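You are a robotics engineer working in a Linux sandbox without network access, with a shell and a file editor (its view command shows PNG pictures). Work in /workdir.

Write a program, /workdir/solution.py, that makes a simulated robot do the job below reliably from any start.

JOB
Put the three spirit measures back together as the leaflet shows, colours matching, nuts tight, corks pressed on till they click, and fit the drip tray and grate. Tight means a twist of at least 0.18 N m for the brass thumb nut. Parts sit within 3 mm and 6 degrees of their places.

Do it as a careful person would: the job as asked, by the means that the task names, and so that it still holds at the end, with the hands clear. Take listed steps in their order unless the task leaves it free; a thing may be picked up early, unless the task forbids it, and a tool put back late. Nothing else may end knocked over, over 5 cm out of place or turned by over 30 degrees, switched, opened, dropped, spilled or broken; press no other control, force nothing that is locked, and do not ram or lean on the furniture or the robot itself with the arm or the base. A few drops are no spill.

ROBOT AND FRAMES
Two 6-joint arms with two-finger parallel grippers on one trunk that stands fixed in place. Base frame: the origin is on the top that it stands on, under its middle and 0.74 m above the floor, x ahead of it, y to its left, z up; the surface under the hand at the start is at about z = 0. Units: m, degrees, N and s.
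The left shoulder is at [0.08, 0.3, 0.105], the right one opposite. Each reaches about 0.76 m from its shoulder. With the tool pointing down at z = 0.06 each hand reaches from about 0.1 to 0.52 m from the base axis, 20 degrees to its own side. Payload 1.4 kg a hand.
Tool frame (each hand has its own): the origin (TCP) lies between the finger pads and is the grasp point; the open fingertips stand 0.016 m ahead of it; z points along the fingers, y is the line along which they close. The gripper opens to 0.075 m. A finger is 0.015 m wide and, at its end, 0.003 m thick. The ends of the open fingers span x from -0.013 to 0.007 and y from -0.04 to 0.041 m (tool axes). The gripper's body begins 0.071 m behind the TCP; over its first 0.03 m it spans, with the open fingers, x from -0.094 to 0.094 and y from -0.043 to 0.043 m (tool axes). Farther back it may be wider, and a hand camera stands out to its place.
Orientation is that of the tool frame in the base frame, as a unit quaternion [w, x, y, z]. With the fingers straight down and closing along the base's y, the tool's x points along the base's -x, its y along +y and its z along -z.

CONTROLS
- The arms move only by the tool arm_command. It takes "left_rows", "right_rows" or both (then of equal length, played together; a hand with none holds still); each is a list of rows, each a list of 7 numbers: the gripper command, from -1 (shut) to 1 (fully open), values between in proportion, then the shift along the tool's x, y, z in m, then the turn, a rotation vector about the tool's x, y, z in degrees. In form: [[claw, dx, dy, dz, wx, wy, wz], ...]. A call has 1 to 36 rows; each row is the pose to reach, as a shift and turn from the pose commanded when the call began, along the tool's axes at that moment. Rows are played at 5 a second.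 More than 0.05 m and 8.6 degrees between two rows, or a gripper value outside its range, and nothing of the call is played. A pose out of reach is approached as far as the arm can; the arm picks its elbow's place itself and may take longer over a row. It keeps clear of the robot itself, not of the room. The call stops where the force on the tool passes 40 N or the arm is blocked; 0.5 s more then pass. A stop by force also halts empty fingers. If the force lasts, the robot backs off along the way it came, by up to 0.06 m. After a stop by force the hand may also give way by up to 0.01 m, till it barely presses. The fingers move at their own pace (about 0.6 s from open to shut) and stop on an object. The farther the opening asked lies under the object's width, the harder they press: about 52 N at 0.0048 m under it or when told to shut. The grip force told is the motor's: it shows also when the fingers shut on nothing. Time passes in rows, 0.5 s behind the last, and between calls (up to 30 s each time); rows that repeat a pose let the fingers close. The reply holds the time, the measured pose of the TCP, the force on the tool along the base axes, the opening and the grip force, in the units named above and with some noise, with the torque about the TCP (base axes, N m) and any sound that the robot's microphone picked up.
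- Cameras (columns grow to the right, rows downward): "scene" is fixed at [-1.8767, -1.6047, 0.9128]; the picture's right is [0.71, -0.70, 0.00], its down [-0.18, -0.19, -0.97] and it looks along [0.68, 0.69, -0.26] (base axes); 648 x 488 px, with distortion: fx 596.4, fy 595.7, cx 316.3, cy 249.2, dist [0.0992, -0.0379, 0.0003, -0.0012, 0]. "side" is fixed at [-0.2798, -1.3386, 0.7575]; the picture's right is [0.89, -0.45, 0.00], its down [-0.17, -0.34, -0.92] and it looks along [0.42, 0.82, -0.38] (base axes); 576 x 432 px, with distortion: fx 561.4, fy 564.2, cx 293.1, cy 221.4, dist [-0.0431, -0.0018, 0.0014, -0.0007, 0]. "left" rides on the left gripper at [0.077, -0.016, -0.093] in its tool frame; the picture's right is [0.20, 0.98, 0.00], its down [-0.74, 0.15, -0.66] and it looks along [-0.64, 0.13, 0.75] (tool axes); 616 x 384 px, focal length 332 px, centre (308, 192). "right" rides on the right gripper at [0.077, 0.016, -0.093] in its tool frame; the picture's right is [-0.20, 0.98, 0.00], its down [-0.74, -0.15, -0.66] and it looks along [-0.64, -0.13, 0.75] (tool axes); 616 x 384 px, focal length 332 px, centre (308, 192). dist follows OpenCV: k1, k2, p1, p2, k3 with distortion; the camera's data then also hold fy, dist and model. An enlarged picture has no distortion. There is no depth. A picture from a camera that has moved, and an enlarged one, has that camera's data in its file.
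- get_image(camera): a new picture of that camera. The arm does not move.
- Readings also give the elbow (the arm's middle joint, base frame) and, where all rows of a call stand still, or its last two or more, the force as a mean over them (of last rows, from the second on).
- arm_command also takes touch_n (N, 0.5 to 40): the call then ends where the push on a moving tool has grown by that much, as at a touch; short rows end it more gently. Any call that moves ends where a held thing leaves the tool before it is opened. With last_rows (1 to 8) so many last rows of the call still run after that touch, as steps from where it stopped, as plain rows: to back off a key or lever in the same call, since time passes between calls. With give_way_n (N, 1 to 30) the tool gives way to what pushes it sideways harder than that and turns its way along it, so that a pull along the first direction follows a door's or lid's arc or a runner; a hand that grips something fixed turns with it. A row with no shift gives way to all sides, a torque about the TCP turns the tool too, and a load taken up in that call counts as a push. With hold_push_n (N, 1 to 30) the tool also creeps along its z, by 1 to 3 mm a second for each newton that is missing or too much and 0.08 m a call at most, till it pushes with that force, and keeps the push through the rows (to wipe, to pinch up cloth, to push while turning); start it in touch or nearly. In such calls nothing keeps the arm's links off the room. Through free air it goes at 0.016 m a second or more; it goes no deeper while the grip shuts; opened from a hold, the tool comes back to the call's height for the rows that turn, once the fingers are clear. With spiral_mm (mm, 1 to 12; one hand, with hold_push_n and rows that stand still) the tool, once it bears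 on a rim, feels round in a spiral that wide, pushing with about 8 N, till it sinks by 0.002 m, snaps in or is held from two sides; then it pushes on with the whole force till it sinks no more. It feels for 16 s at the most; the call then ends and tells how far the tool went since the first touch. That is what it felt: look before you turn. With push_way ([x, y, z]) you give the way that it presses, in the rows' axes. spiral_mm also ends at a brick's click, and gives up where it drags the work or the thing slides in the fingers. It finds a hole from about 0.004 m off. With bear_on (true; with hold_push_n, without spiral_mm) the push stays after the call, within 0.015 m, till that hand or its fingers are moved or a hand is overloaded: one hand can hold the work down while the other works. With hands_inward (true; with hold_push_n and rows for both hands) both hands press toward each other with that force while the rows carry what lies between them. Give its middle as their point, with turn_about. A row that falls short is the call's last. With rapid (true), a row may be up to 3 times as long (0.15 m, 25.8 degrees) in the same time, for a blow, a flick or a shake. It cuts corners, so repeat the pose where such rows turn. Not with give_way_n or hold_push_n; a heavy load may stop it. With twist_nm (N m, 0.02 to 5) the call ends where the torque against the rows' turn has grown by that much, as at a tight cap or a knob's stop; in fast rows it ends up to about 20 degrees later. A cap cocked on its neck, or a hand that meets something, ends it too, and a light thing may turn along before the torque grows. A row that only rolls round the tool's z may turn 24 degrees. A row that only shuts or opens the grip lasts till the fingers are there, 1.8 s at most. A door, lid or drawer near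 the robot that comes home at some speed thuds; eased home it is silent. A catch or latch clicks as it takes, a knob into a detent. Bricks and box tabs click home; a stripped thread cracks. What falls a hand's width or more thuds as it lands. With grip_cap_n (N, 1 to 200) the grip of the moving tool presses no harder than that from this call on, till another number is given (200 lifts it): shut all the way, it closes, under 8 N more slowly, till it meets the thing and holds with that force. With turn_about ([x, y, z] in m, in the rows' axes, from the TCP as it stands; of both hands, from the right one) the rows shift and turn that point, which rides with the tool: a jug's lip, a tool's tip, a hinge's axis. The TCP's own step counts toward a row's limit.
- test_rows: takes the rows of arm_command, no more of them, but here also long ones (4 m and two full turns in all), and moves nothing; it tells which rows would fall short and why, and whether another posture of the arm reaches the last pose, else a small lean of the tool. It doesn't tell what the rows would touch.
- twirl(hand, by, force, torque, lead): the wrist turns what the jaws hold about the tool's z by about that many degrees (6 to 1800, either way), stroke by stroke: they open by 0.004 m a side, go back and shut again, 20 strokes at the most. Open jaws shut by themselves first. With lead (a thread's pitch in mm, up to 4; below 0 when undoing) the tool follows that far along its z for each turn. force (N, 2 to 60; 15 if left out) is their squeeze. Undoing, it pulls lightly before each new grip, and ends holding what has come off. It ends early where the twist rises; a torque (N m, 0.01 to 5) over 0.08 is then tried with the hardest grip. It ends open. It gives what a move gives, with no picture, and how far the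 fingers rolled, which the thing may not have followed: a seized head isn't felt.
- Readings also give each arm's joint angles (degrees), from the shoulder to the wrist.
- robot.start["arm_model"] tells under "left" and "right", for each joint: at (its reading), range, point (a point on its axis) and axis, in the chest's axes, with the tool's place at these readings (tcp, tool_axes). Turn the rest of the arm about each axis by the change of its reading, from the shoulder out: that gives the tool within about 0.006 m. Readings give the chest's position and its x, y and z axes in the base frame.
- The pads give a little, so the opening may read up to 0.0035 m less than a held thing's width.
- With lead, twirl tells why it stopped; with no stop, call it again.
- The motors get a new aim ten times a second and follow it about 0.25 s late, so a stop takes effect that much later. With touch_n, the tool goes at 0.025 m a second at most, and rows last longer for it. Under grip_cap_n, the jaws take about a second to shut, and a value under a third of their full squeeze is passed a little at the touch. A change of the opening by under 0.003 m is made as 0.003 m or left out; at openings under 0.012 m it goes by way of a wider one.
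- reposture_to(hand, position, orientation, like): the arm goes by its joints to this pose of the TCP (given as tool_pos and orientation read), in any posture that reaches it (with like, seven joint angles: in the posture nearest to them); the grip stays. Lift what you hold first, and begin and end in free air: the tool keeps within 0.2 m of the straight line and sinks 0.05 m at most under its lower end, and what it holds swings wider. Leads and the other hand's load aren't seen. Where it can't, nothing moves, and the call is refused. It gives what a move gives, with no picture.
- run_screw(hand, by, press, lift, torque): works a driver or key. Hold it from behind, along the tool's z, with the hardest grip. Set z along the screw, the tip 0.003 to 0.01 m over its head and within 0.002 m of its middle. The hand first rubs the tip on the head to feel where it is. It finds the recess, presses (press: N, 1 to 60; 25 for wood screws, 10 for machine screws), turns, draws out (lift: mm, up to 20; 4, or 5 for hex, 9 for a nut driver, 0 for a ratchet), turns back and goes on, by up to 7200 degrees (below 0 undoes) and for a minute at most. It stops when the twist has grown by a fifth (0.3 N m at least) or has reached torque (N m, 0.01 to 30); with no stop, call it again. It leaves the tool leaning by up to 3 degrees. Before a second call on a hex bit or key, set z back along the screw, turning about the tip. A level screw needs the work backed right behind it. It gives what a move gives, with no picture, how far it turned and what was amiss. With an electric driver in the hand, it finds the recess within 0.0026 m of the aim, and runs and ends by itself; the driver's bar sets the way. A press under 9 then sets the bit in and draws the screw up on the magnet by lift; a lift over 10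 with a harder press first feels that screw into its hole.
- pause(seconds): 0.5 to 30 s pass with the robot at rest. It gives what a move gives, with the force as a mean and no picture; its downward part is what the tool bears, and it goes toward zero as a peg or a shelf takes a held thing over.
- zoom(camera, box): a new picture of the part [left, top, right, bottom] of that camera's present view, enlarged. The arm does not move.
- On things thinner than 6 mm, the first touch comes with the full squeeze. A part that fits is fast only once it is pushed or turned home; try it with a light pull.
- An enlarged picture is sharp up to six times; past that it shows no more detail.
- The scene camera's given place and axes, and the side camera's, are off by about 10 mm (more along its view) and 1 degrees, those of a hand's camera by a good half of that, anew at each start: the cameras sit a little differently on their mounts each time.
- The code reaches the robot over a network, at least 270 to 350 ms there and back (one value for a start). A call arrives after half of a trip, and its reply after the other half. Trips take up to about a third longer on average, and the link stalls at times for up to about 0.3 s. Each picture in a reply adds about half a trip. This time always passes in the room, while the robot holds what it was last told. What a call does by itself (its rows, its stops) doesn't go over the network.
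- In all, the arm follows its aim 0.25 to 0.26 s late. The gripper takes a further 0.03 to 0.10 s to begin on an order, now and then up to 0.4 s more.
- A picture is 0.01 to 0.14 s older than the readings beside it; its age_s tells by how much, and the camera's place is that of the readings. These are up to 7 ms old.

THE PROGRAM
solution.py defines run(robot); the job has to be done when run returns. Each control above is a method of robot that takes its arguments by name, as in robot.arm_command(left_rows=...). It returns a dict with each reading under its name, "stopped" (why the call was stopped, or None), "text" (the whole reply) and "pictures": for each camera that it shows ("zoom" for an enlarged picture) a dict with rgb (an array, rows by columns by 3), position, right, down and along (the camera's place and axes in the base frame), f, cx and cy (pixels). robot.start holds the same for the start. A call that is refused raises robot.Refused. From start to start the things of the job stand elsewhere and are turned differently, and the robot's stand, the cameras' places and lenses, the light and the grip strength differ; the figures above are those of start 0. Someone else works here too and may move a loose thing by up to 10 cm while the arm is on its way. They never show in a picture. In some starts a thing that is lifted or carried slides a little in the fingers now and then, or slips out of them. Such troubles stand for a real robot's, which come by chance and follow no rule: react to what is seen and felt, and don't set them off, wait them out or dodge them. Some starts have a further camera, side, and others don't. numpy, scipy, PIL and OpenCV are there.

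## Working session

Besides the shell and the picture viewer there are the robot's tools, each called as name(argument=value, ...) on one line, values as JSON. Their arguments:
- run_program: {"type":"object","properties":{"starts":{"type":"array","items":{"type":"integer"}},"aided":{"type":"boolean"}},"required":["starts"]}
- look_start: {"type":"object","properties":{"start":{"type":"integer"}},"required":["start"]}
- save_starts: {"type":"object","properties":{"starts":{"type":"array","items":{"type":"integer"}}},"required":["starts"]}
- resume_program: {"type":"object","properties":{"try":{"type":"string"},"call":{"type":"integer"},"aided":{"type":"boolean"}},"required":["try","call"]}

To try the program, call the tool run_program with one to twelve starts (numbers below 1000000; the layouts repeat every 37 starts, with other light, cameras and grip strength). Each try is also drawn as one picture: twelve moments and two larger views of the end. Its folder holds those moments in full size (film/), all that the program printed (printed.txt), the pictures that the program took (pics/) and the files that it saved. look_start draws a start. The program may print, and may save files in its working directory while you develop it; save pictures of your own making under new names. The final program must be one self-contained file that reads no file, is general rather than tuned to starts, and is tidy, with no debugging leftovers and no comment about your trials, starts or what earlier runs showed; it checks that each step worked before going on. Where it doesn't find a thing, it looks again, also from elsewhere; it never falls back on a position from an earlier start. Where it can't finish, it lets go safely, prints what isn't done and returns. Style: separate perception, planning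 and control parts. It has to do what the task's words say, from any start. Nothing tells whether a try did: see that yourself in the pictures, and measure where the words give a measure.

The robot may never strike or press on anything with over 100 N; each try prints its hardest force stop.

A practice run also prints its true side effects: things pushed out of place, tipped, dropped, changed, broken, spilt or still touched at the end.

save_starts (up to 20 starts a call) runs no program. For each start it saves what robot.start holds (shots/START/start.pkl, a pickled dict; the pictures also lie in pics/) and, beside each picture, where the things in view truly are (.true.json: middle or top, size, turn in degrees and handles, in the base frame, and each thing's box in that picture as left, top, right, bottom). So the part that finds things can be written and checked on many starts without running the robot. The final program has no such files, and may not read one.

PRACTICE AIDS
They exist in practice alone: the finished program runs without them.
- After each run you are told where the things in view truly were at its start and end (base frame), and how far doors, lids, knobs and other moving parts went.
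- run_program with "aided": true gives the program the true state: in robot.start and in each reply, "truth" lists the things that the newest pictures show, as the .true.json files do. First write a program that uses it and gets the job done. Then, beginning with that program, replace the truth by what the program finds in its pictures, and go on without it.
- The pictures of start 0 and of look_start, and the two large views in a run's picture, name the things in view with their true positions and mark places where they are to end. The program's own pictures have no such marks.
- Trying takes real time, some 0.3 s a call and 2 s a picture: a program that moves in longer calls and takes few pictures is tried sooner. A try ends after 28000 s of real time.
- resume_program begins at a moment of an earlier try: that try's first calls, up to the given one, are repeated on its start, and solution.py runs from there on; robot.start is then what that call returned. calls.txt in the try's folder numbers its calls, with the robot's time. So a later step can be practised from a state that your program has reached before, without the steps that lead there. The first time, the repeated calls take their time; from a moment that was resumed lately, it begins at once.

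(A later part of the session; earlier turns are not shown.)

```bash
cd /workdir; cat tmp/v7.py; cat tmp/dims.py; cat tmp/lb2.py; cat tmp/lb3.py; cat devlib.py; cat tmp/rp.py
```

```text
from dims import *
C=pickle.load(open('lcases.pkl','rb'))
ims=[]
for run,n,t,P,share,held in C['tray']:
    if (run[1:3]+run[-2:],n) in [('2739',142),('2739',172),('2339',1289),('2748',140),('2747',244),('2337',1224)]:
        kind=TRAY;off=true_station(run).inv()@true_pose(t,kind);goal=goal_of(kind,'front');mid=off@kind.middle-goal@kind.middle
        p=pic(run,n);S=p.scene;S.fitted=list(STEPS[:18 if run.startswith('023') else 1]);G=S.goal(kind,'front');guess=G.shifted(S.station.R@mid)
        print(np.sqrt(np.diag(S.calibration.spread(p.hand,p.reading,G.p)))*np.repeat((1000,57.3),3))
        q=p.without(guess@kind.hull,grow=.002)
        S.locate_station([q],G.p);S.correct([p,q]);G2=S.goal(kind,'front');guess=G2@G.inv()@guess
        print('   ',np.sqrt(np.diag(S.calibration.spread(p.hand,p.reading,G.p)))*np.repeat((1000,57.3),3))
        a=np.array(overlay(q,[(S.station_shape(),S.station)],2));b=np.array(overlay(p,[(Shape(),Pose()),(TRAY.shape,guess)],2))
        m=(b==(0,255,255)).all(2);a[m]=(0,255,255);ims.append(Image.fromarray(a))
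mont(ims,'/workdir/tmp/m.png',2,.8)
from lb import *
def tray_shape(x=.0271,y=.11,top=.0172,bead=.001,draft=0.,inset=.0028,floor=.0034,low=.001,corner=.005,wf=.5):
    s=Shape()
    s.box((-x+draft,-y+draft,0),(x-draft,y-draft,floor),rounding=low,weight=0)
    for d in (1,-1):
        s.box((d*(x-bead-draft/2)-bead,-y,0),(d*(x-bead-draft/2)+bead,y,top),rounding=bead,weight=0)
        s.box((-x,d*(y-bead-draft/2)-bead,0),(x,d*(y-bead-draft/2)+bead,top),rounding=bead,weight=0)
        for ins,z,r,w in ((bead,top-bead,bead,1),(low+draft,low,low,1),(inset,floor,0,wf)):
            s.line((d*(x-ins),-.104,z),(d*(x-ins),.104,z),r,.004,w)
            s.line((-.021,d*(y-ins),z),(.021,d*(y-ins),z),r,.002,w*1.5)
    return s
def grate_shape(pitch=.01028,half=.0027,y=.1055,top=.0128,fy=.04255,fl=.011,ft=.0014,fh=.026,cy=.1002,ct=.00195,cz=.0102):
    s=Shape()
    for x in np.arange(-2,3)*pitch:
        s.box((x-half,-y,.01),(x+half,y,top),weight=0)
        for d in (1,-1):
            s.line((x+d*half,-.103,top),(x+d*half,.103,top),step=.006)
            s.line((x-.0018,d*y,top),(x+.0018,d*y,top),weight=2)
    for c in (fy,-fy): s.box((-ft,c-fl,top),(ft,c+fl,fh),step=.0021,weight=1.5)
    for c in (cy,0,-cy):
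        for d in (1,-1): s.line((-.021,c+d*ct,cz),(.021,c+d*ct,cz),step=.002)
    return s
STN={37:(.345,-.15,0),38:(.345,-.15,0),39:(.345,-.15,0),40:(.35,-.145,45),41:(.345,.15,0),42:(.345,.15,0),44:(.295,.1,0),46:(.345,.15,0),45:(.345,-.15,0),47:(.345,-.15,0),48:(.295,-.1,0)}
def true_station(run):
    x,y,a=STN[int(run[-2:])];return Pose((x,y,0),about(2,np.radians(a)))
def true_pose(t,kind):
    R=about(2,np.radians(t['yaw']+90));return Pose(np.array(t['centre'])-R@kind.middle,R)
def cases(key,kind):
    "pictures in which the part is well in view: run,n,truth"
    for run in RUNS:
        for e in LOG(run)[60:]:
            if e and e.get('pics') and tr(e,key):
                t=tr(e,key);v=e['view'];S=Pose((*v['state'][:2],0),about(2,v['state'][2]));P=S@true_station(run).inv()@true_pose(t,kind)
                cam=Pose(*v['cam']);pp=list(e['pics'].values())[0];l=cam.inv()@(P@kind.cells);uv=l[:,:2]/l[:,2:]*pp['f']+(pp['cx'],pp['cy'])
                share=((l[:,2]>0)&(uv>0).all(1)&(uv<(616,384)).all(1)).mean()
                if share>.45 and np.linalg.norm(l.mean(0))<.33: yield run,e['n'],t,P,share,v['held'] and v['held'][0]
if __name__=='__main__':
    out={}
    for key,kind in (('tray',TRAY),('grate',GRATE)):
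        out[key]=[(run,n,t,(P.p,P.R),share,held) for run,n,t,P,share,held in cases(key,kind)];print(key,len(out[key]))
        print([(c[0][1:3]+c[0][-2:],c[1],round(c[4],1)) for c in out[key] if c[4]>.85 and c[2]['tilt']==0 and not c[5]])
    pickle.dump(out,open('lcases.pkl','wb'))
from dims import *
import time,multiprocessing as mp
C=pickle.load(open('lcases.pkl','rb'))
def one(a):
    key,(run,n,t,P,share,held)=a;kind=KN[key]
    off=true_station(run).inv()@true_pose(t,kind);goal=goal_of(kind,'front')
    mid=off@kind.middle-goal@kind.middle
    if np.abs(mid[:2]).max()>.035 or mid[2]>.035: return
    g=tr(LOG(run)[n-1],'grate')
    if kind is TRAY and g and np.linalg.norm(np.subtract(g['centre'],t['centre']))<.1: return
    p=pic(run,n);S=p.scene;S.calibration.moved(p.hand,0)
    if run.startswith('023'): S.fitted=list(STEPS[:18])
    else: S.fitted=list(STEPS[:1])
    if kind is GRATE: S.fitted.append(STEPS[18])
    G=S.goal(kind,'front')
    guess=G.shifted(S.station.R@mid+np.random.default_rng(n).normal(size=3)*.002) if held else G
    ok=S.locate_station([p.without(guess@kind.hull,grow=.002)],G.p);S.correct([p]);G2=S.goal(kind,'front');guess=G2@G.inv()@guess
    ax=np.kron(np.eye(2),G2.R)
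    spread=[.004,.004,.004,.02,.25 if kind is GRATE else .03,.025] if held else [.006,.01,.005,.02,.12 if kind is GRATE else .04,.025]
    f=seek_shape([p],kind.shape,guess,ax@np.diag(spread)**2@ax.T,guess@kind.middle,.012 if held else .025)
    o=S.offset(Part(kind,f.pose),'front');e=o@kind.middle-kind.middle-mid
    down=np.degrees(np.arcsin(unit(p.camera.p-G2.p)[2]));along=abs(unit((p.camera.p-G2.p)[:2])@G2.R[:2,1])
    yaw=(np.degrees(heading_of(o.R[:,0]))-np.degrees(heading_of(off.R[:,0]))+90)%180-90
    return key,run[1:3]+run[-2:],n,bool(held),ok,share,down,along,e*1000,yaw,np.degrees(np.arccos(o.R[2,2])),t['tilt'],f.support,mid*1000
if __name__=='__main__':
    jobs=[(k,c) for k in C for c in C[k]]
    with mp.Pool(2) as P: R=[r for r in P.map(one,jobs,8) if r]
    pickle.dump(R,open('lb2.pkl','wb'))
import pickle,numpy as np,sys
np.set_printoptions(precision=1,suppress=True)
R=pickle.load(open('lb2.pkl','rb'))
for key in('tray','grate'):
  for held in (False,True):
    Q=[r for r in R if r[0]==key and r[3]==held];E=np.array([r[8] for r in Q])
    print(key,'held' if held else 'free',len(Q),'median',np.median(E,0),'mad',np.median(abs(E-np.median(E,0)),0)*1.48,'bad',(abs(E).max(1)>4).sum(),'support',np.percentile([r[12] for r in Q],[10,50,90]).round(2).tolist())
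    for r in [r for r in Q if abs(r[8]).max()>4 or abs(r[10]-r[11])>5][:14]: print('   ',r[1],r[2],r[4],'share %.1f down %d along %.1f'%r[5:8],r[8],'yaw %.1f tilt %.0f/%d sup %.2f'%r[9:13],r[13])
import json,pickle,glob,sys,os
import numpy as np
from PIL import Image
from mont import mont
np.set_printoptions(precision=4,suppress=True,linewidth=170)
def loadpic(path):
    path=path[:-4] if path.endswith('.png') else path
    d=json.load(open(path+'.json')); d['rgb']=np.array(Image.open(path+'.png').convert('RGB')); return d
def ortho(M):
    U,_,V=np.linalg.svd(M); return U@V
def overlay(pic,items,k=1):
    import cv2
    im=np.clip((pic.rgb/255.)**.7*255,0,255).astype(np.uint8); im=cv2.resize(im,None,fx=k,fy=k,interpolation=cv2.INTER_CUBIC)
    im[cv2.resize(pic.blocked,im.shape[1::-1],interpolation=cv2.INTER_NEAREST)>0,2]+=25
    for n,(shape,pose) in enumerate(items):
        idx,pts,px,nr=pic.view_of(shape,pose)
        for u,v in (px+.5)*k-.5: im[max(0,int(round(v))):int(round(v))+1+(k>1),max(0,int(round(u))):int(round(u))+1+(k>1)]=[(255,0,255),(0,255,255),(255,255,0)][n%3]
    return Image.fromarray(im)
def loadlog(run):
    L=pickle.load(open(run+'/log.pkl','rb'))
    for e in L:
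        for k,p in e['pics'].items(): p['file']=f"{run}/c{e['n']:04d}.png"
    return L
def picdata(e):
    p=dict(list(e['pics'].values())[0]); p['rgb']=np.array(Image.open(p['file']).convert('RGB')); return p
def load2(run):
    "log written by src/log.py; entries get n (1-based) and their picture's file"
    D=pickle.load(open(run+'/log.pkl','rb'));F=sorted((f for f in glob.glob(run+'/pics/*.png') if not os.path.basename(f).startswith('000_')),key=lambda f:int(os.path.basename(f).split('_')[0]))
    last=D['start'];F=F[len(F)-sum(len(e.get('pics',{})) for e in D['log']):] if not D.get('partial') else F;base=D.get('base',0)
    for n,e in enumerate(D['log']):
        e['n']=n+1+base
        for k,p in e.get('pics',{}).items(): p['file']=F.pop(0)
        if 'left_tool_pos' in e.get('out',{}): last=e['out']
        e['last']=last
    return [None]*base+D['log']
def gam(a,g=.7): return Image.fromarray(((np.asarray(a)/255.)**g*255).astype(np.uint8))
def show(run,ns,cols=3,scale=1,g=.7):
    from PIL import ImageDraw
    L=load2(run);ims=[]
    for n in ns:
        im=gam(picdata(L[n-1])['rgb'],g);ImageDraw.Draw(im).text((3,3),f"{n} {L[n-1]['tag']}",fill='yellow');ims.append(im)
    mont(ims,'/workdir/tmp/m.png',cols,scale)
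def libs(names='head geom track things calib find scene coll plan arm look work'):
    ns={'note':lambda *a:None,'keep':lambda *a:None}
    for f in names.split(): exec(compile(open(f'/workdir/src/{f}.py').read(),f'/workdir/src/{f}.py','exec'),ns)
    return ns
"replay helpers: pic(run,n) -> Picture with camera; scene_at(run,n)"
from sc import *
import functools
@functools.lru_cache(None)
def LOG(run): return load2('/workdir/runs/'+run)
def pic(run,n):
    e=LOG(run)[n-1];v=e['view'];p=Picture(picdata(e),Pose(*v['cam']));p.hand=v['hand'];p.reading=v['reading'];p.tint=tint_of(p.rgb)-v['tint'];p.blocked=cv2.imdecode(v['blocked'],0);p.gap=v['gap']
    p.tool=p.camera@Pose(*v['mount']).inv();p.held=v['held'] and Part(KN[v['held'][0]],Pose(*v['held'][1:]))
    S=p.scene=Scene();S.calibration.state=v['state'].copy();S.calibration.covariance=v['cov'].copy();S.calibration.mounts[p.hand]=Pose(*v['mount'])
    return p
class U(pickle.Unpickler):
    def persistent_load(s,k):
        if k[0]=='kind': return KN[k[1]]
        if k[0]=='room': u=U(open(s.folder+'/room.pkl','rb'));return u.load()
        return globals()[k[1]] if k[0]=='class' else None
def state(run,n):
    u=U(open(f'/workdir/runs/{run}/state_{n}.pkl','rb'));u.folder='/workdir/runs/'+run;return u.load()
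```

View /workdir/tmp/m.png

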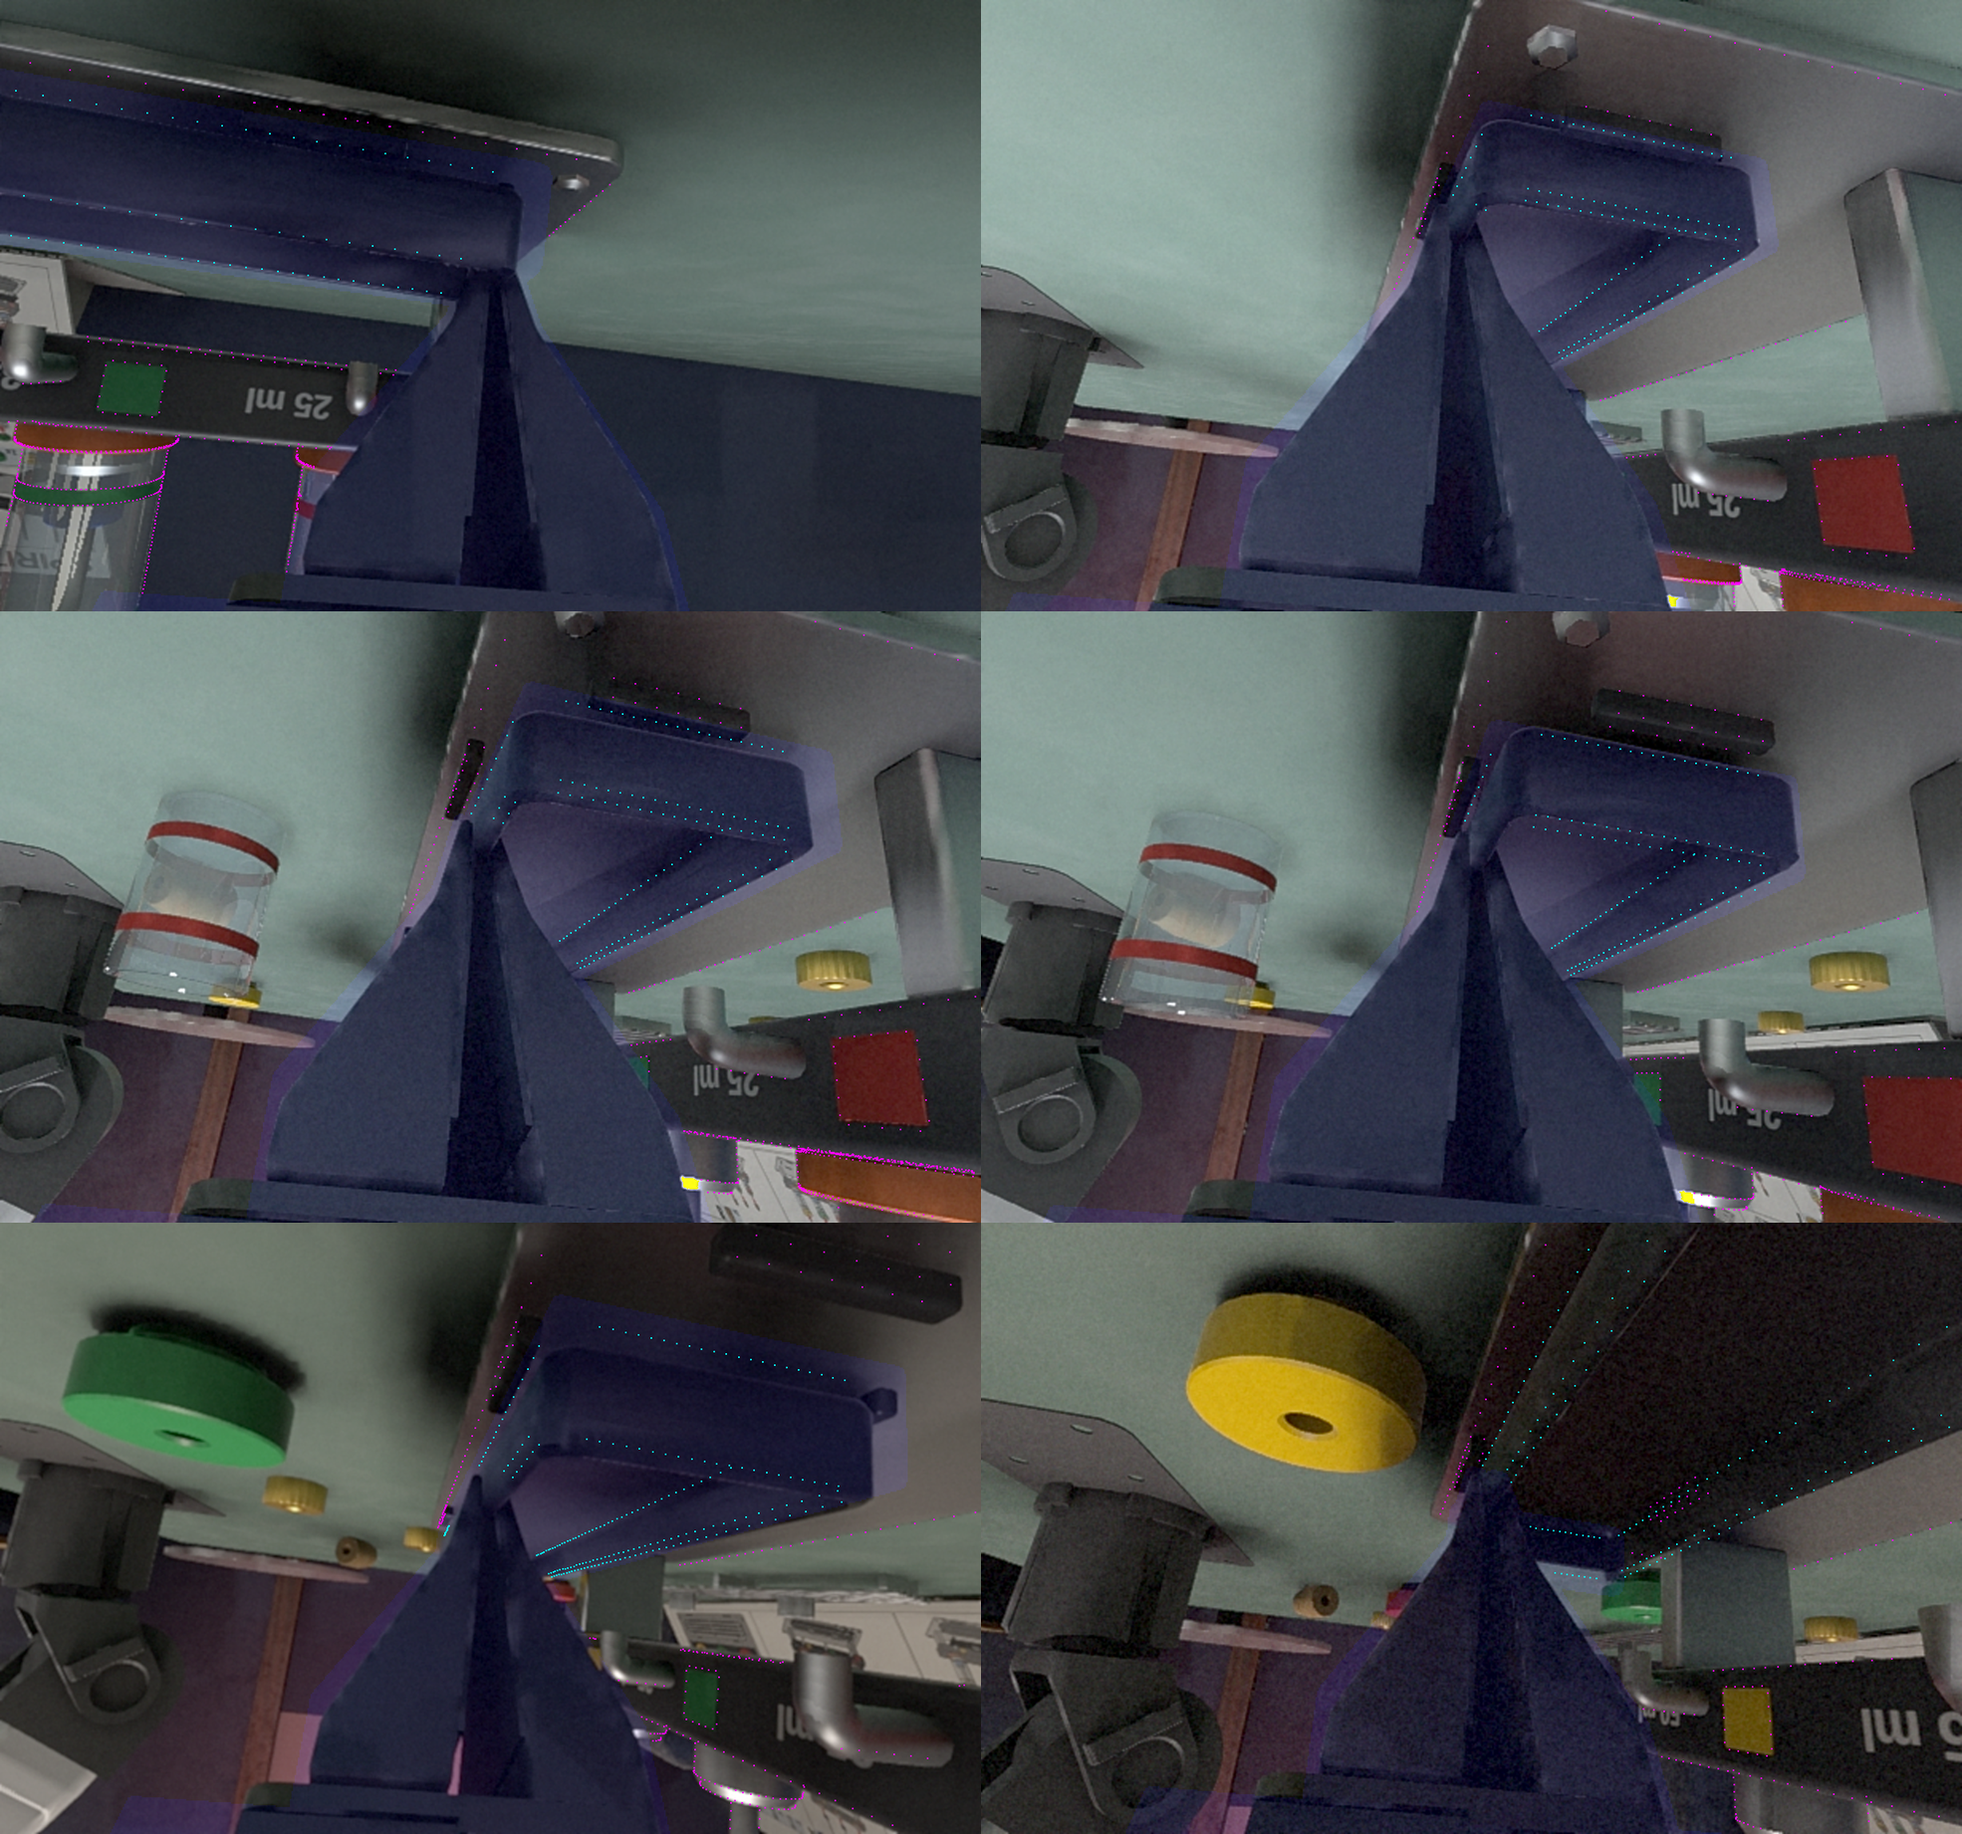

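```bash
cd /workdir; grep -h -A1 "take tray" runs/02[3-7]*/notes.txt | grep gripped | head -30; grep -h "held tray" runs/027*/notes.txt | head -20; cat tmp/a.py tmp/sc.py tmp/dry.py; cat fake.py; ls runs | tail -40 | tr '\n' ' '
```

```text
1194 gripped 0.0022 52.3 [ 3.  -1.   2.3]
1250 gripped 0.0023 50.8 [-3.3  2.3 -1.9]
1319 gripped 0.0021 50.5 [ 0.7 -1.8  1.5]
1208 gripped 0.0022 53.8 [ 0.717 -0.31  -0.923]
 132 gripped 0.0023 50.6 [-0.1 -1.2  0.9]
 120 gripped 0.0023 54.4 [-0.5 -2.   4. ]
 131 gripped 0.0 41.6 [ 8.1 -1.2 15.3]
 119 gripped 0.0022 53.1 [ 4.  -0.1  5.2]
 164 gripped 0.0022 52.4 [0.324 0.518 0.513]
 121 gripped 0.0022 49.8 [ 1.5 -1.1  3. ]
 199 gripped 0.0022 49.6 [-2.9 -5.8  6.8]
 242 gripped 0.0022 49.7 [ 1.8 -1.2  1.4]
 124 gripped 0.0022 54.3 [-1.1  0.7  2.6]
 134   held tray [ 0.409 -0.017  0.18 ] [-0.4 -0.3  1.3] 0.53 127 gap 0.0023
 136   held tray [ 0.085 -0.818 -0.11 ] [ 0.112  0.76  -0.535] 0.59 128 gap 0.0023
 142   held tray [-0.3 -0.2 -1.2] [ 0.119 -0.69  -0.394] 0.58 127 gap 0.0023
 151   held tray [-1.8 -0.1  1. ] [-0.09  -0.587  0.473] 0.62 125 gap 0.0023
 160   held tray [-1.8 -0.1  0.6] [-0.118  0.025 -0.226] 0.57 126 gap 0.0023
 163   held tray [ 0.213 -0.038  0.519] [-0.016 -0.244 -0.171] 0.59 129 gap 0.0023
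 172   held tray [-1.3 -0.2  1.5] [ 0.178 -0.736  0.877] 0.6 126 gap 0.0023
 175   held tray [-1.1 -0.5  0.8] [ 0.04  -0.769  0.544] 0.6 126 gap 0.0023
 184   held tray [-0.42   0.052  0.592] [-0.277  0.089 -0.203] 0.61 129 gap 0.0023
 122   held tray [ 1.6  0.  -3.1] [-0.5  2.1 -0.3] 0.69 219 gap 0.0023
 124   held tray [ 0.2 -0.1 -1.9] [ 0.051 -0.936 -0.11 ] 0.61 218 gap 0.0023
 131   held tray [ 0.2  0.2 -1.4] [ 0.01   0.675 -0.354] 0.21 212 gap 0.0023
 133   held tray [ 2.2 -0.2 -0.3] [-0.1 35.2  1.5] 0.53 112 gap 0.0
 121   held tray [-5.7 -0.1 -0. ] [-0.263  0.758  0.443] 0.89 128 gap 0.0022
 123   held tray [ 0.3 -0.   1.4] [-0.187 -0.928  0.408] 0.82 129 gap 0.0022
 130   held tray [-0.42   0.151  0.3  ] [ 0.2 -1.1 -0.1] 0.8 129 gap 0.0022
 139   held tray [-1.6  0.1  1.5] [-0.291 -0.716 -0.289] 0.61 151 gap 0.0022
 166   held tray [ 2.2  0.4 -2.1] [-0.5  0.3  1.7] 0.55 188 gap 0.0022
 170   held tray [0.389 0.259 0.254] [-0.327 -0.031  0.667] 0.51 190 gap 0.0022
 179   held tray [ 5.9  1.4 -7. ] [ 1.3  0.2 -1. ] 0.58 182 gap 0.0022
from sc import *
import time
only=sys.argv[1:]
for run,S,W in scenes():
    out=[];t0=time.time()
    for kind,c in [(k,c) for k in (RING,FLOAT,TUBES,HEADS,NUT,CORK) for c in COLOURS]+[(TRAY,'front'),(GRATE,'front')]:
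        kind=kind[c] if isinstance(kind,dict) else kind
        ps=sorted([p for p in S.loose if p.kind is kind],key=lambda p:np.linalg.norm(p.middle-S.station.p))
        if ps:
            if not only or kind.name.split()[-1] in only:
                m=plan_move(S,ps[0],c,{h:[] for h in HANDS})
                out.append(kind.name.split()[-1]+(':NONE%s'%ps[0].middle[:2].round(2) if m is None else ':%s%.1f/%d%s'%(m.hand[0],m.cost,round(np.degrees(lean_of(m.grasp))),'R' if m.relay else '')))
            S.loose.remove(ps[0])
        S.fitted.append((kind,c))
    print(run,S.calibration.state[:3].round(2),'%.0fs'%(time.time()-t0),' '.join(out))
import sys;sys.path.insert(0,'/workdir');sys.path.insert(0,'/workdir/tmp')
from devlib import *
globals().update(libs())
KN={k.name:k for k in NEEDED}
def scenes():
    for run,d in pickle.load(open('/workdir/tmp/scenes.pkl','rb')).items():
        S=Scene();S.calibration.state[:3]=d['station'];S.loose=[Part(KN[n],Pose(p,R),t) for n,p,R,t in d['loose'] if t>.23]
        R=S.room=Room.__new__(Room);R.field=d['field'];R.height=d['height'];R.ground=Ground.__new__(Ground);R.ground.__dict__.update(d['ground']);R.ground.frame=Pose(*d['frame'])
        W=Fitter.__new__(Fitter);W.scene=S
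        yield run[-7:],S,W
"control flow on a kinematic stand-in with perception stubbed out"
import sc,time,traceback
from sc import *
G=Fitter.fit.__globals__
class Fake:
    class Refused(Exception): pass
    def __init__(s):
        s.start=pickle.load(open('/workdir/shots/0/start.pkl','rb'))
        s.o={k:v for k,v in s.start.items() if k!='pictures'};s.o['text']='';s.o['stopped']=None;s.t=0;s.pics=0;s.T={};s.calls=0
        for h in HANDS: s.put(h,forward(h,mirrored(h,PARKED)))
        s.start=dict(s.o,pictures=s.start['pictures'])
    def put(s,h,T):
        s.T[h]=T;s.o[h+'_tool_pos']=T.p;s.o[h+'_orientation']=Rotation.from_matrix(T.R).as_quat(scalar_first=True)
        q=np.degrees(inverse(h,T.p,T.R));k=side_of(h);s.o[h+'_joint angles']=[k*q[0],q[1],0,q[2]+90,q[3],90-k*q[4],k*q[5]]
    def arm_command(s,**k):
        s.calls+=1
        for h in HANDS:
            if h+'_rows' in k:
                r=np.array(k[h+'_rows']);assert np.isfinite(r).all() and len(r)<=36
                P=[Pose()]+[Pose(x[1:4],turn_by(np.radians(x[4:]))) for x in r]
                for a,b in zip(P,P[1:]):
                    x=b.offset_from(a,a.p);assert np.linalg.norm(x[:3])<.05 and np.degrees(np.linalg.norm(x[3:]))<8.6,x
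                s.put(h,s.T[h]@P[-1]);n=len(r);s.o[h+'_finger_gap']=(r[-1,0]+1)*.0375 or s.width
                s.o[h+'_wrist_torque']=[0,0,.5*(s.gap<.0003)]
        s.t+=n*.2+.8;return dict(s.o,pictures={},heard='snap')
    def get_image(s,camera): s.pics+=1;return dict(text='',pictures={camera:s.start['pictures'][camera]})
    def zoom(s,camera,box): s.pics+=1;return dict(text='',pictures={'zoom':s.start['pictures'][camera]})
G['dead_band']=lambda h,q:np.zeros(6)
G['fit_part']=lambda p,k,pose,*a,**kw:Part(k,pose,.8)
G['identify']=lambda p,part,kinds:Part(part.kind,part.pose,.8)
G['fit_shape']=lambda ps,sh,g,*a,**k:Fit(g,g.p,np.eye(6),.8,500)
G['likeness']=lambda *a:.8
Scene.locate_station=lambda *a:True;Scene.take_in=lambda *a:None;Room.take_in=lambda *a:None
_g=Fitter.grip
def grip(w,part,move): F.width=float(part.kind.width_in(move.grasp));_g(w,part,move)
Fitter.grip=grip
_n=Fitter.nut_gap
def ng(w,place,guess): F.gap=_n(w,place,guess);F.width=.025;return F.gap
Fitter.nut_gap=ng
_p=Fitter.put_on
def po(w,place):
    _p(w,place)
_l=Fitter.let_go
def lg(w,**k):
    _l(w,**k)
    for a in w.arms.values(): a.heard=''
Fitter.let_go=lg
G['note']=lambda *a:print('  ',len(W.done),*a) if a[0]=='TROUBLE' or os.environ.get('V') else None
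for run,S,_ in scenes():
    if sys.argv[1:] and run[-2:] not in sys.argv[1:]: continue
    F=Fake();F.gap=1;F.width=0;W=Fitter(F);W.scene=S;t0=time.time()
    for a in W.arms.values(): a.calibration=S.calibration
    for kind,place in STEPS:
        if not any(p.kind is kind for p in S.loose): S.fitted.append((kind,place));W.done.append(0);continue
        try: W.persist(lambda:W.advance(kind,place),place)
        except Trouble as e: print('gave up',kind.name,place,e);W.arm.held=None;W.troubled=False
        W.done.append(0);F.gap=1
    W.finish();print(run,'t',round(F.t),'calls',F.calls,'pics',F.pics,'cpu',round(time.time()-t0))
"kinematic stand-in for the robot, to catch slips before a real run"
import pickle,sys,os,json,numpy as np
ns={};exec(compile(open('/workdir/solution.py').read(),'/workdir/solution.py','exec'),ns)
class Fake:
    class Refused(Exception): pass
    def __init__(s,start):
        s.start=pickle.load(open(f'/workdir/shots/{start}/start.pkl','rb'))
        s.start['truth']=json.load(open(f'/workdir/shots/{start}/pics/000_side.true.json'))['things']
        s.o={k:v for k,v in s.start.items() if k!='pictures'};s.o['text']='';s.t=0;s.pics=0
        s.T={h:ns['Pose'](s.o[h+'_tool_pos'],ns['Rotation'].from_quat(s.o[h+'_orientation'],scalar_first=True).as_matrix()) for h in('left','right')}
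    def put(s,h,T):
        s.T[h]=T;s.o[h+'_tool_pos']=T.p;s.o[h+'_orientation']=ns['Rotation'].from_matrix(T.R).as_quat(scalar_first=True)
        q=np.degrees(ns['inverse'](h,T.p,T.R));k=ns['side_of'](h);s.o[h+'_joint angles']=[k*q[0],q[1],0,q[2]+90,q[3],90-k*q[4],k*q[5]]
    def arm_command(s,**k):
        for h in('left','right'):
            if h+'_rows' in k:
                r=np.array(k[h+'_rows']);assert np.isfinite(r).all() and len(r)<=36
                P=[ns['Pose']()]+[ns['Pose'](x[1:4],ns['turn_by'](np.radians(x[4:]))) for x in r]
                for a,b in zip(P,P[1:]):
                    x=b.offset_from(a,a.p);assert np.linalg.norm(x[:3])<.05 and np.degrees(np.linalg.norm(x[3:]))<8.6,x
                s.put(h,s.T[h]@P[-1]);n=len(r);s.o[h+'_finger_gap']=(r[-1,0]+1)*.0375
        s.t+=n*.2+.8;return dict(s.o,pictures={})
    def reposture_to(s,**k): return dict(s.o,pictures={})
    def pause(s,**k): return dict(s.o,pictures={})
    def get_image(s,camera): s.pics+=1;return dict(text='',pictures={camera:s.start['pictures'][camera]})
    def zoom(s,camera,box): s.pics+=1;return dict(text='',pictures={'zoom':s.start['pictures'][camera]})
os.chdir('/workdir/tmp');f=Fake(sys.argv[1])
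if len(sys.argv)>2: ns['Calibration'].learn=lambda *a:None
ns['run'](f);print(f.t,f.pics)
009_start0 009_start37 009_start74 010_start0 011_start0 011_start38 011_start39 011_start40 011_start41 011_start42 011_start44 011_start46 012_start0 013_start0 014_start0 015_start0 016_start0 017_start0 018_start0 019_start0 020_start0 021_start0 022_start0 023_start37 023_start38 023_start39 023_start40 023_start41 023_start42 023_start44 023_start46 024_start0 025_start0 026_start0 027_start39 027_start40 027_start41 027_start45 027_start47 027_start48 
```

```bash
cd /workdir; python3 - <<'E'
import glob,re,numpy as np
np.set_printoptions(precision=1,suppress=True,linewidth=200)
D={}
for f in sorted(glob.glob('runs/02[3-7]*/notes.txt')):
    k=None
    for l in open(f):
        m=re.match(r'\s*\d+ take (.*) (left|right) \[(.*)\] ([\d.]+)',l)
        if m: k=m[1].split()[-1];sh=np.array(m[3].split(),float);tr=float(m[4])
        m=re.match(r'\s*(\d+) gripped ([\d.]+) ([\d.]+) \[(.*)\]',l)
        if m: D.setdefault(k,[]).append((f[5:8]+f[14:16],int(m[1]),float(m[2])*1000,np.array(m[4].split(),float),sh,tr))
for k,v in D.items():
    M=np.array([x[3] for x in v]);S=np.array([x[4] for x in v])
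    print(k,len(v),'gap',np.percentile([x[2] for x in v],[0,10,50,90,100]),'z',np.percentile(M[:,2],[0,10,50,90,100]),'xy',np.percentile(np.hypot(M[:,0],M[:,1]),[50,90,100]),'shift z',np.percentile(S[:,2],[0,10,50,90,100]),'trust',np.percentile([x[5]*100 for x in v],[0,10,50]))
    print('     ',[(x[0],x[1],x[2],x[3].round().tolist()) for x in v if x[3][2]>6])
E
cat runs/027_start39/notes.txt | sed -n '/ring red/,$p' | cut -c1-170 | head -150
```

```text
ring 35 gap [ 0.  42.2 42.8 43.4 43.7] z [-4.7 -0.5  1.   1.8  2.2] xy [2.9 6.6 9.9] shift z [-15.7  -2.6  -0.8   2.6   8. ] trust [16. 64. 83.]
      []
float 13 gap [18.8 19.  19.8 20.  20.1] z [-1.8 -1.6 -1.1  0.1  0.4] xy [1.4 2.2 6.4] shift z [-2.2  0.8  1.9  4.1  5.6] trust [80.  81.2 84. ]
      []
tube 13 gap [37.2 37.4 37.8 38.4 38.4] z [-5.4 -3.3 -0.8  1.3  2.2] xy [1.3 1.8 3.3] shift z [-2.7  0.5  2.1  5.   5.7] trust [51.  56.2 72. ]
      []
head 12 gap [41.2 41.2 41.6 42.  42.1] z [-3.1 -2.4 -0.7 -0.4 -0.2] xy [0.7 1.8 2. ] shift z [-0.1  0.   1.5  2.6  4.9] trust [73.  74.  77.5]
      []
nut 11 gap [24.2 24.3 25.7 25.9 25.9] z [-1.3 -0.9 -0.5  0.3  0.7] xy [1.5 4.6 6.6] shift z [1.3 1.9 3.5 4.4 5.4] trust [68. 72. 73.]
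      []
cork 11 gap [21.2 21.4 22.  22.  29.5] z [-2.4 -1.9 -0.4  0.2  0.6] xy [0.9 2.2 3.7] shift z [-2.4 -2.1 -0.4  0.6  1.1] trust [63. 68. 78.]
      []
tray 13 gap [0.  2.1 2.2 2.3 2.3] z [-1.9 -0.6  2.3  6.5 15.3] xy [2.1 6.  8.2] shift z [-2.9 -0.6  1.4  3.9  7.7] trust [48.  51.4 62. ]
      [('02741', 131, 0.0, [8.0, -1.0, 15.0]), ('02747', 199, 2.2, [-3.0, -6.0, 7.0])]
grate 23 gap [ 0.   0.  21.1 21.3 21.5] z [-1.4 -1.2  0.   2.2  9.3] xy [0.7 1.8 2.8] shift z [-5.6 -4.9  0.   2.9  6.7] trust [53.  53.2 61. ]
      [('02745', 450, 21.1, [2.0, -0.0, 9.0])]
 117 check ring red [0.6 0.7 1.1] [-0.046 -0.623  0.708] 0.75
 117 == state ring red t=211 cpu=36
 121 inspect tray -> tray [0.616 0.063 0.002] [0. 0. 1.] 0.84
 121 move tray left cost 1.41 lean 30.0 None
 124 take tray left [0.9 0.9 1.7] 0.6
 132 gripped 0.0023 50.6 [-0.1 -1.2  0.9]
 134   held tray [ 0.409 -0.017  0.18 ] [-0.4 -0.3  1.3] 0.53 127 gap 0.0023
 134 bring 0.6
 136   held tray [ 0.085 -0.818 -0.11 ] [ 0.112  0.76  -0.535] 0.59 128 gap 0.0023
 136   station left doubt [2.8 2.8 3.3] shift [-0.1 -5.3  4.6 -0.6 -0.2 -0. ] 0.64 724
 139 watch 1.6
 141   station right doubt [3.3 2.1 2.2] shift [-0.4 -2.1 -2.3 -0.4  0.2 -0.1] 0.72 996
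 142   held tray [-0.3 -0.2 -1.2] [ 0.119 -0.69  -0.394] 0.58 127 gap 0.0023
 142   station left doubt [2.  1.8 2.4] shift [-0.886  0.053 -0.449  0.253 -0.031  0.034] 0.59 509
 143   station right doubt [0.281 0.259 0.321] shift [-0.062 -0.05   0.098 -0.017  0.029  0.042] 0.74 787
 143   aside [ 0.   2.9 -0.3] [0.647 0.461 0.294] 0.68 True
 147 enter 4.1 [ 0.237 -0.096  0.11 ] [-0.152 -0.168  0.077]
 148   down 0.0 at 3.8 [ 1.6 -2.5] [1.  2.  3.7]
 149   stirred 4.1 [ 3.3 -3.3] [ 0.3 -1.6  3.6]
 151   held tray [-1.8 -0.1  1. ] [-0.09  -0.587  0.473] 0.62 125 gap 0.0023
 151   station left doubt [1.3 1.2 1.6] shift [-0.131 -0.544  0.958 -0.073 -0.025  0.053] 0.63 410
 152   station right doubt [0.228 0.218 0.265] shift [ 0.554 -0.389  0.363  0.012  0.003 -0.047] 0.69 770
 152   aside [ 1.2  1.7 -0.7] [0.598 0.442 0.667] 0.68 True
 158 enter 4.1 [-0.465  0.457 -0.675] [ 0.096  0.033 -0.007]
 159   down 0.0 at 3.3 [ 1.7 -1.2] [-1.2 -0.3  4.6]
 160   held tray [-1.8 -0.1  0.6] [-0.118  0.025 -0.226] 0.57 126 gap 0.0023
 160   station left doubt [1.  0.9 1.2] shift [-0.5  0.5 -1.3  0.1  0.2  0.1] 0.64 283
 161   station right doubt [0.213 0.202 0.243] shift [ 0.682 -0.401  0.363  0.029  0.014 -0.044] 0.68 766
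 161   aside [-0.   1.6 -0.2] [ 0.272  0.165 -0.088] 0.67 True
 161 seated [3.9 5.8 0.6] [ 2.7 -1.9  4.8]
 163   held tray [ 0.213 -0.038  0.519] [-0.016 -0.244 -0.171] 0.59 129 gap 0.0023
 163   station left doubt [0.752 0.704 0.911] shift [-1.1 -1.3  1.3 -0.1 -0.1 -0.2] 0.61 348
 164   station right doubt [0.199 0.191 0.227] shift [ 0.549 -0.355  0.327  0.027  0.017 -0.037] 0.7 776
 164   aside [ 0.239  0.479 -0.388] [ 0.272 -0.27   0.071] 0.68 True
 170 enter 4.1 [ 0.086 -0.529  0.585] [-0.074 -0.087 -0.079]
 171   down 0.0 at 2.3 [ 1.6 -4.6] [-1.5  1.8  3. ]
 172   held tray [-1.3 -0.2  1.5] [ 0.178 -0.736  0.877] 0.6 126 gap 0.0023
 172   station left doubt [1.1 1.  1.3] shift [ 1.1  0.7 -1.   0.2 -0.1  0.2] 0.61 227
 173   station right doubt [0.193 0.186 0.217] shift [ 0.538 -0.396  0.35   0.033  0.041 -0.058] 0.67 698
 173   aside [ 1.   1.7 -0.7] [0.607 0.709 0.359] 0.7 True
 173 seated [6.9 6.1 1.5] [ 0.  -6.3  3.1]
 175   held tray [-1.1 -0.5  0.8] [ 0.04  -0.769  0.544] 0.6 126 gap 0.0023
 175   station left doubt [0.9 0.9 1.1] shift [-0.8 -2.4  2.1 -0.4 -0.1 -0.2] 0.63 377
 176   station right doubt [0.188 0.18  0.211] shift [ 0.513 -0.366  0.303  0.033  0.026 -0.058] 0.67 778
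 176   aside [ 0.4  2.8 -0.5] [0.807 0.445 0.478] 0.69 True
 182 enter 4.1 [-0.164 -0.335 -0.691] [ 0.049 -0.164 -0.086]
 183   down 0.0 at -1.2 [-0.8  1.5] [-2.6  3.1  4.1]
 184   held tray [-0.42   0.052  0.592] [-0.277  0.089 -0.203] 0.61 129 gap 0.0023
 184   station left doubt [0.9 0.9 1.2] shift [-0.9  1.  -2.   0.3  0.2  0. ] 0.61 227
 185   station right doubt [0.186 0.177 0.205] shift [ 0.605 -0.417  0.298  0.046  0.033 -0.036] 0.68 759
 185   aside [ 0.488 -0.693 -0.33 ] [-0.109 -0.072 -0.269] 0.67 True
 185 seated [1.3 0.4 0.1] [ 1.  -0.5  0.1]
 189   station right doubt [0.182 0.175 0.2  ] shift [ 0.593 -0.425  0.28   0.039  0.036 -0.065] 0.64 792
 190   station left doubt [1.7 1.6 2. ] shift [ 1.5  0.6  1.3 -0.1 -0.   0.2] 0.68 595
 190 check tray front [1.5 1.5 1.4] [ 0.9 -1.1 -0.8] 0.63
 190 == state tray front t=305 cpu=40
 194 inspect grate -> grate [ 0.447 -0.478  0.016] [0. 0. 1.] 0.82
 194 move grate right cost 0.84 lean 30.0 None
 197 take grate right [4.4 5.2 1.4] 0.73
 205 gripped 0.0211 50.7 [-0.154 -0.274  0.355]
 207   held grate [ 0.317 -0.315 -0.58 ] [ 0.696 -0.832  0.126] 0.76 435 gap 0.0211
 207 bring 0.3
 209   held grate [ 0.441 -0.087 -0.054] [-0.154 -0.857 -0.225] 0.78 435 gap 0.0211
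 209   station right doubt [3.  3.5 2.5] shift [ 1.8  4.1  2.5  0.7 -0.7 -0. ] 0.52 734
 212 watch inf
 213   held grate [-0.11  -0.014  0.183] [0.045 0.124 0.064] 0.8 437 gap 0.0211
 213   station right doubt [1.5 1.7 1.5] shift [-0.569  0.225  0.856  0.135 -0.151  0.319] 0.5 754
 219 enter 14.3 [-0.364 -0.584 -0.138] [-0.059 -0.121  0.245]
 220   down 7.3 at 8.6 [ 1.8 -0.2] [-0.4  0.4  4.4]
 221 watch inf
 222   held grate [ 0.127  0.127 -0.372] [ 0.192 -0.079 -0.212] 0.82 436 gap 0.0211
 222   station right doubt [1.1 1.2 0.9] shift [-0.265  0.43  -0.417  0.078 -0.016 -0.003] 0.52 645
 228 enter 4.3 [ 1.  -1.   0.6] [-0.408 -0.324  0.146]
 229   down 0.0 at 5.1 [ 1.8 -2.3] [-1.6  1.9  9.8]
 230   stirred 5.4 [ 1.3 -2.8] [-2.9 -2.2  4.8]
 231 watch inf
 232   held grate [ 0.29  -0.068 -0.163] [ 0.3 -1.7  0.6] 0.86 431 gap 0.0211
 232   station right doubt [1.  1.1 0.9] shift [ 0.211  0.303  0.396  0.074 -0.124 -0.031] 0.53 617
 238 enter 4.3 [-0.007  0.232 -0.272] [-0.069  0.121 -0.076]
 239   down 0.0 at 1.2 [ 1.5 -0.5] [-1.2  1.6  6.2]
 240   held grate [ 0.085 -0.099 -0.177] [0.194 0.021 0.069] 0.83 428 gap 0.0211
 240   station right doubt [1.  1.1 0.9] shift [-0.275  0.195 -0.76  -0.026  0.01   0.116] 0.52 585
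 240 seated [2.4 3.1 0.5] [ 1.7 -1.   2.1]
 241 watch inf
 242   held grate [-0.194  0.122  0.317] [-0.05  -0.139  0.123] 0.84 431 gap 0.0211
 242   station right doubt [0.722 0.744 0.601] shift [-0.1    0.598  0.475  0.036 -0.062  0.102] 0.53 593
 248 enter 4.3 [-0.806 -0.147 -0.018] [-0.095  0.049  0.101]
 249   down 0.0 at 1.4 [ 0.9 -1.5] [-1.8  0.2  6.3]
 250   held grate [ 0.064 -0.041 -0.155] [0.056 0.021 0.   ] 0.84 430 gap 0.0211
 250   station right doubt [0.854 0.907 0.725] shift [-0.192 -0.174 -0.624  0.016  0.06  -0.091] 0.53 587
 250 seated [2.  3.1 0.5] [ 1.1 -1.6  2.2]
 251 watch inf
 252   held grate [0.008 0.    0.014] [-0.122 -0.069  0.026] 0.85 430 gap 0.0211
 252   station right doubt [0.652 0.671 0.544] shift [ 0.159  0.704  0.652  0.027 -0.106  0.131] 0.52 596
 253 enter 4.3 [0.256 0.093 0.762] [-0.101 -0.097  0.056]
 254   down 0.0 at 0.1 [1.3 1.2] [-1.7  1.8  7. ]
 255   held grate [ 0.029 -0.076 -0.119] [-0.244 -0.01   0.121] 0.87 429 gap 0.0211
 255   station right doubt [0.742 0.783 0.629] shift [-0.023 -0.413 -0.325 -0.002 -0.035 -0.091] 0.53 565
 255 seated [2.3 1.5 0.6] [1.3 1.8 0.3]
 259   station right doubt [1.5 1.7 1.2] shift [ 0.4  2.6  1.7  0.9 -0.2 -0.2] 0.71 674
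 262   station right doubt [2.2 2.6 1.9] shift [-2.2  3.   0.4  0.4  0.2  0.4] 0.69 574
 262 check grate front [1.3 0.5 0.1] [-0.36   0.359  0.2  ] 0.86
 262 == state grate front t=403 cpu=43
```

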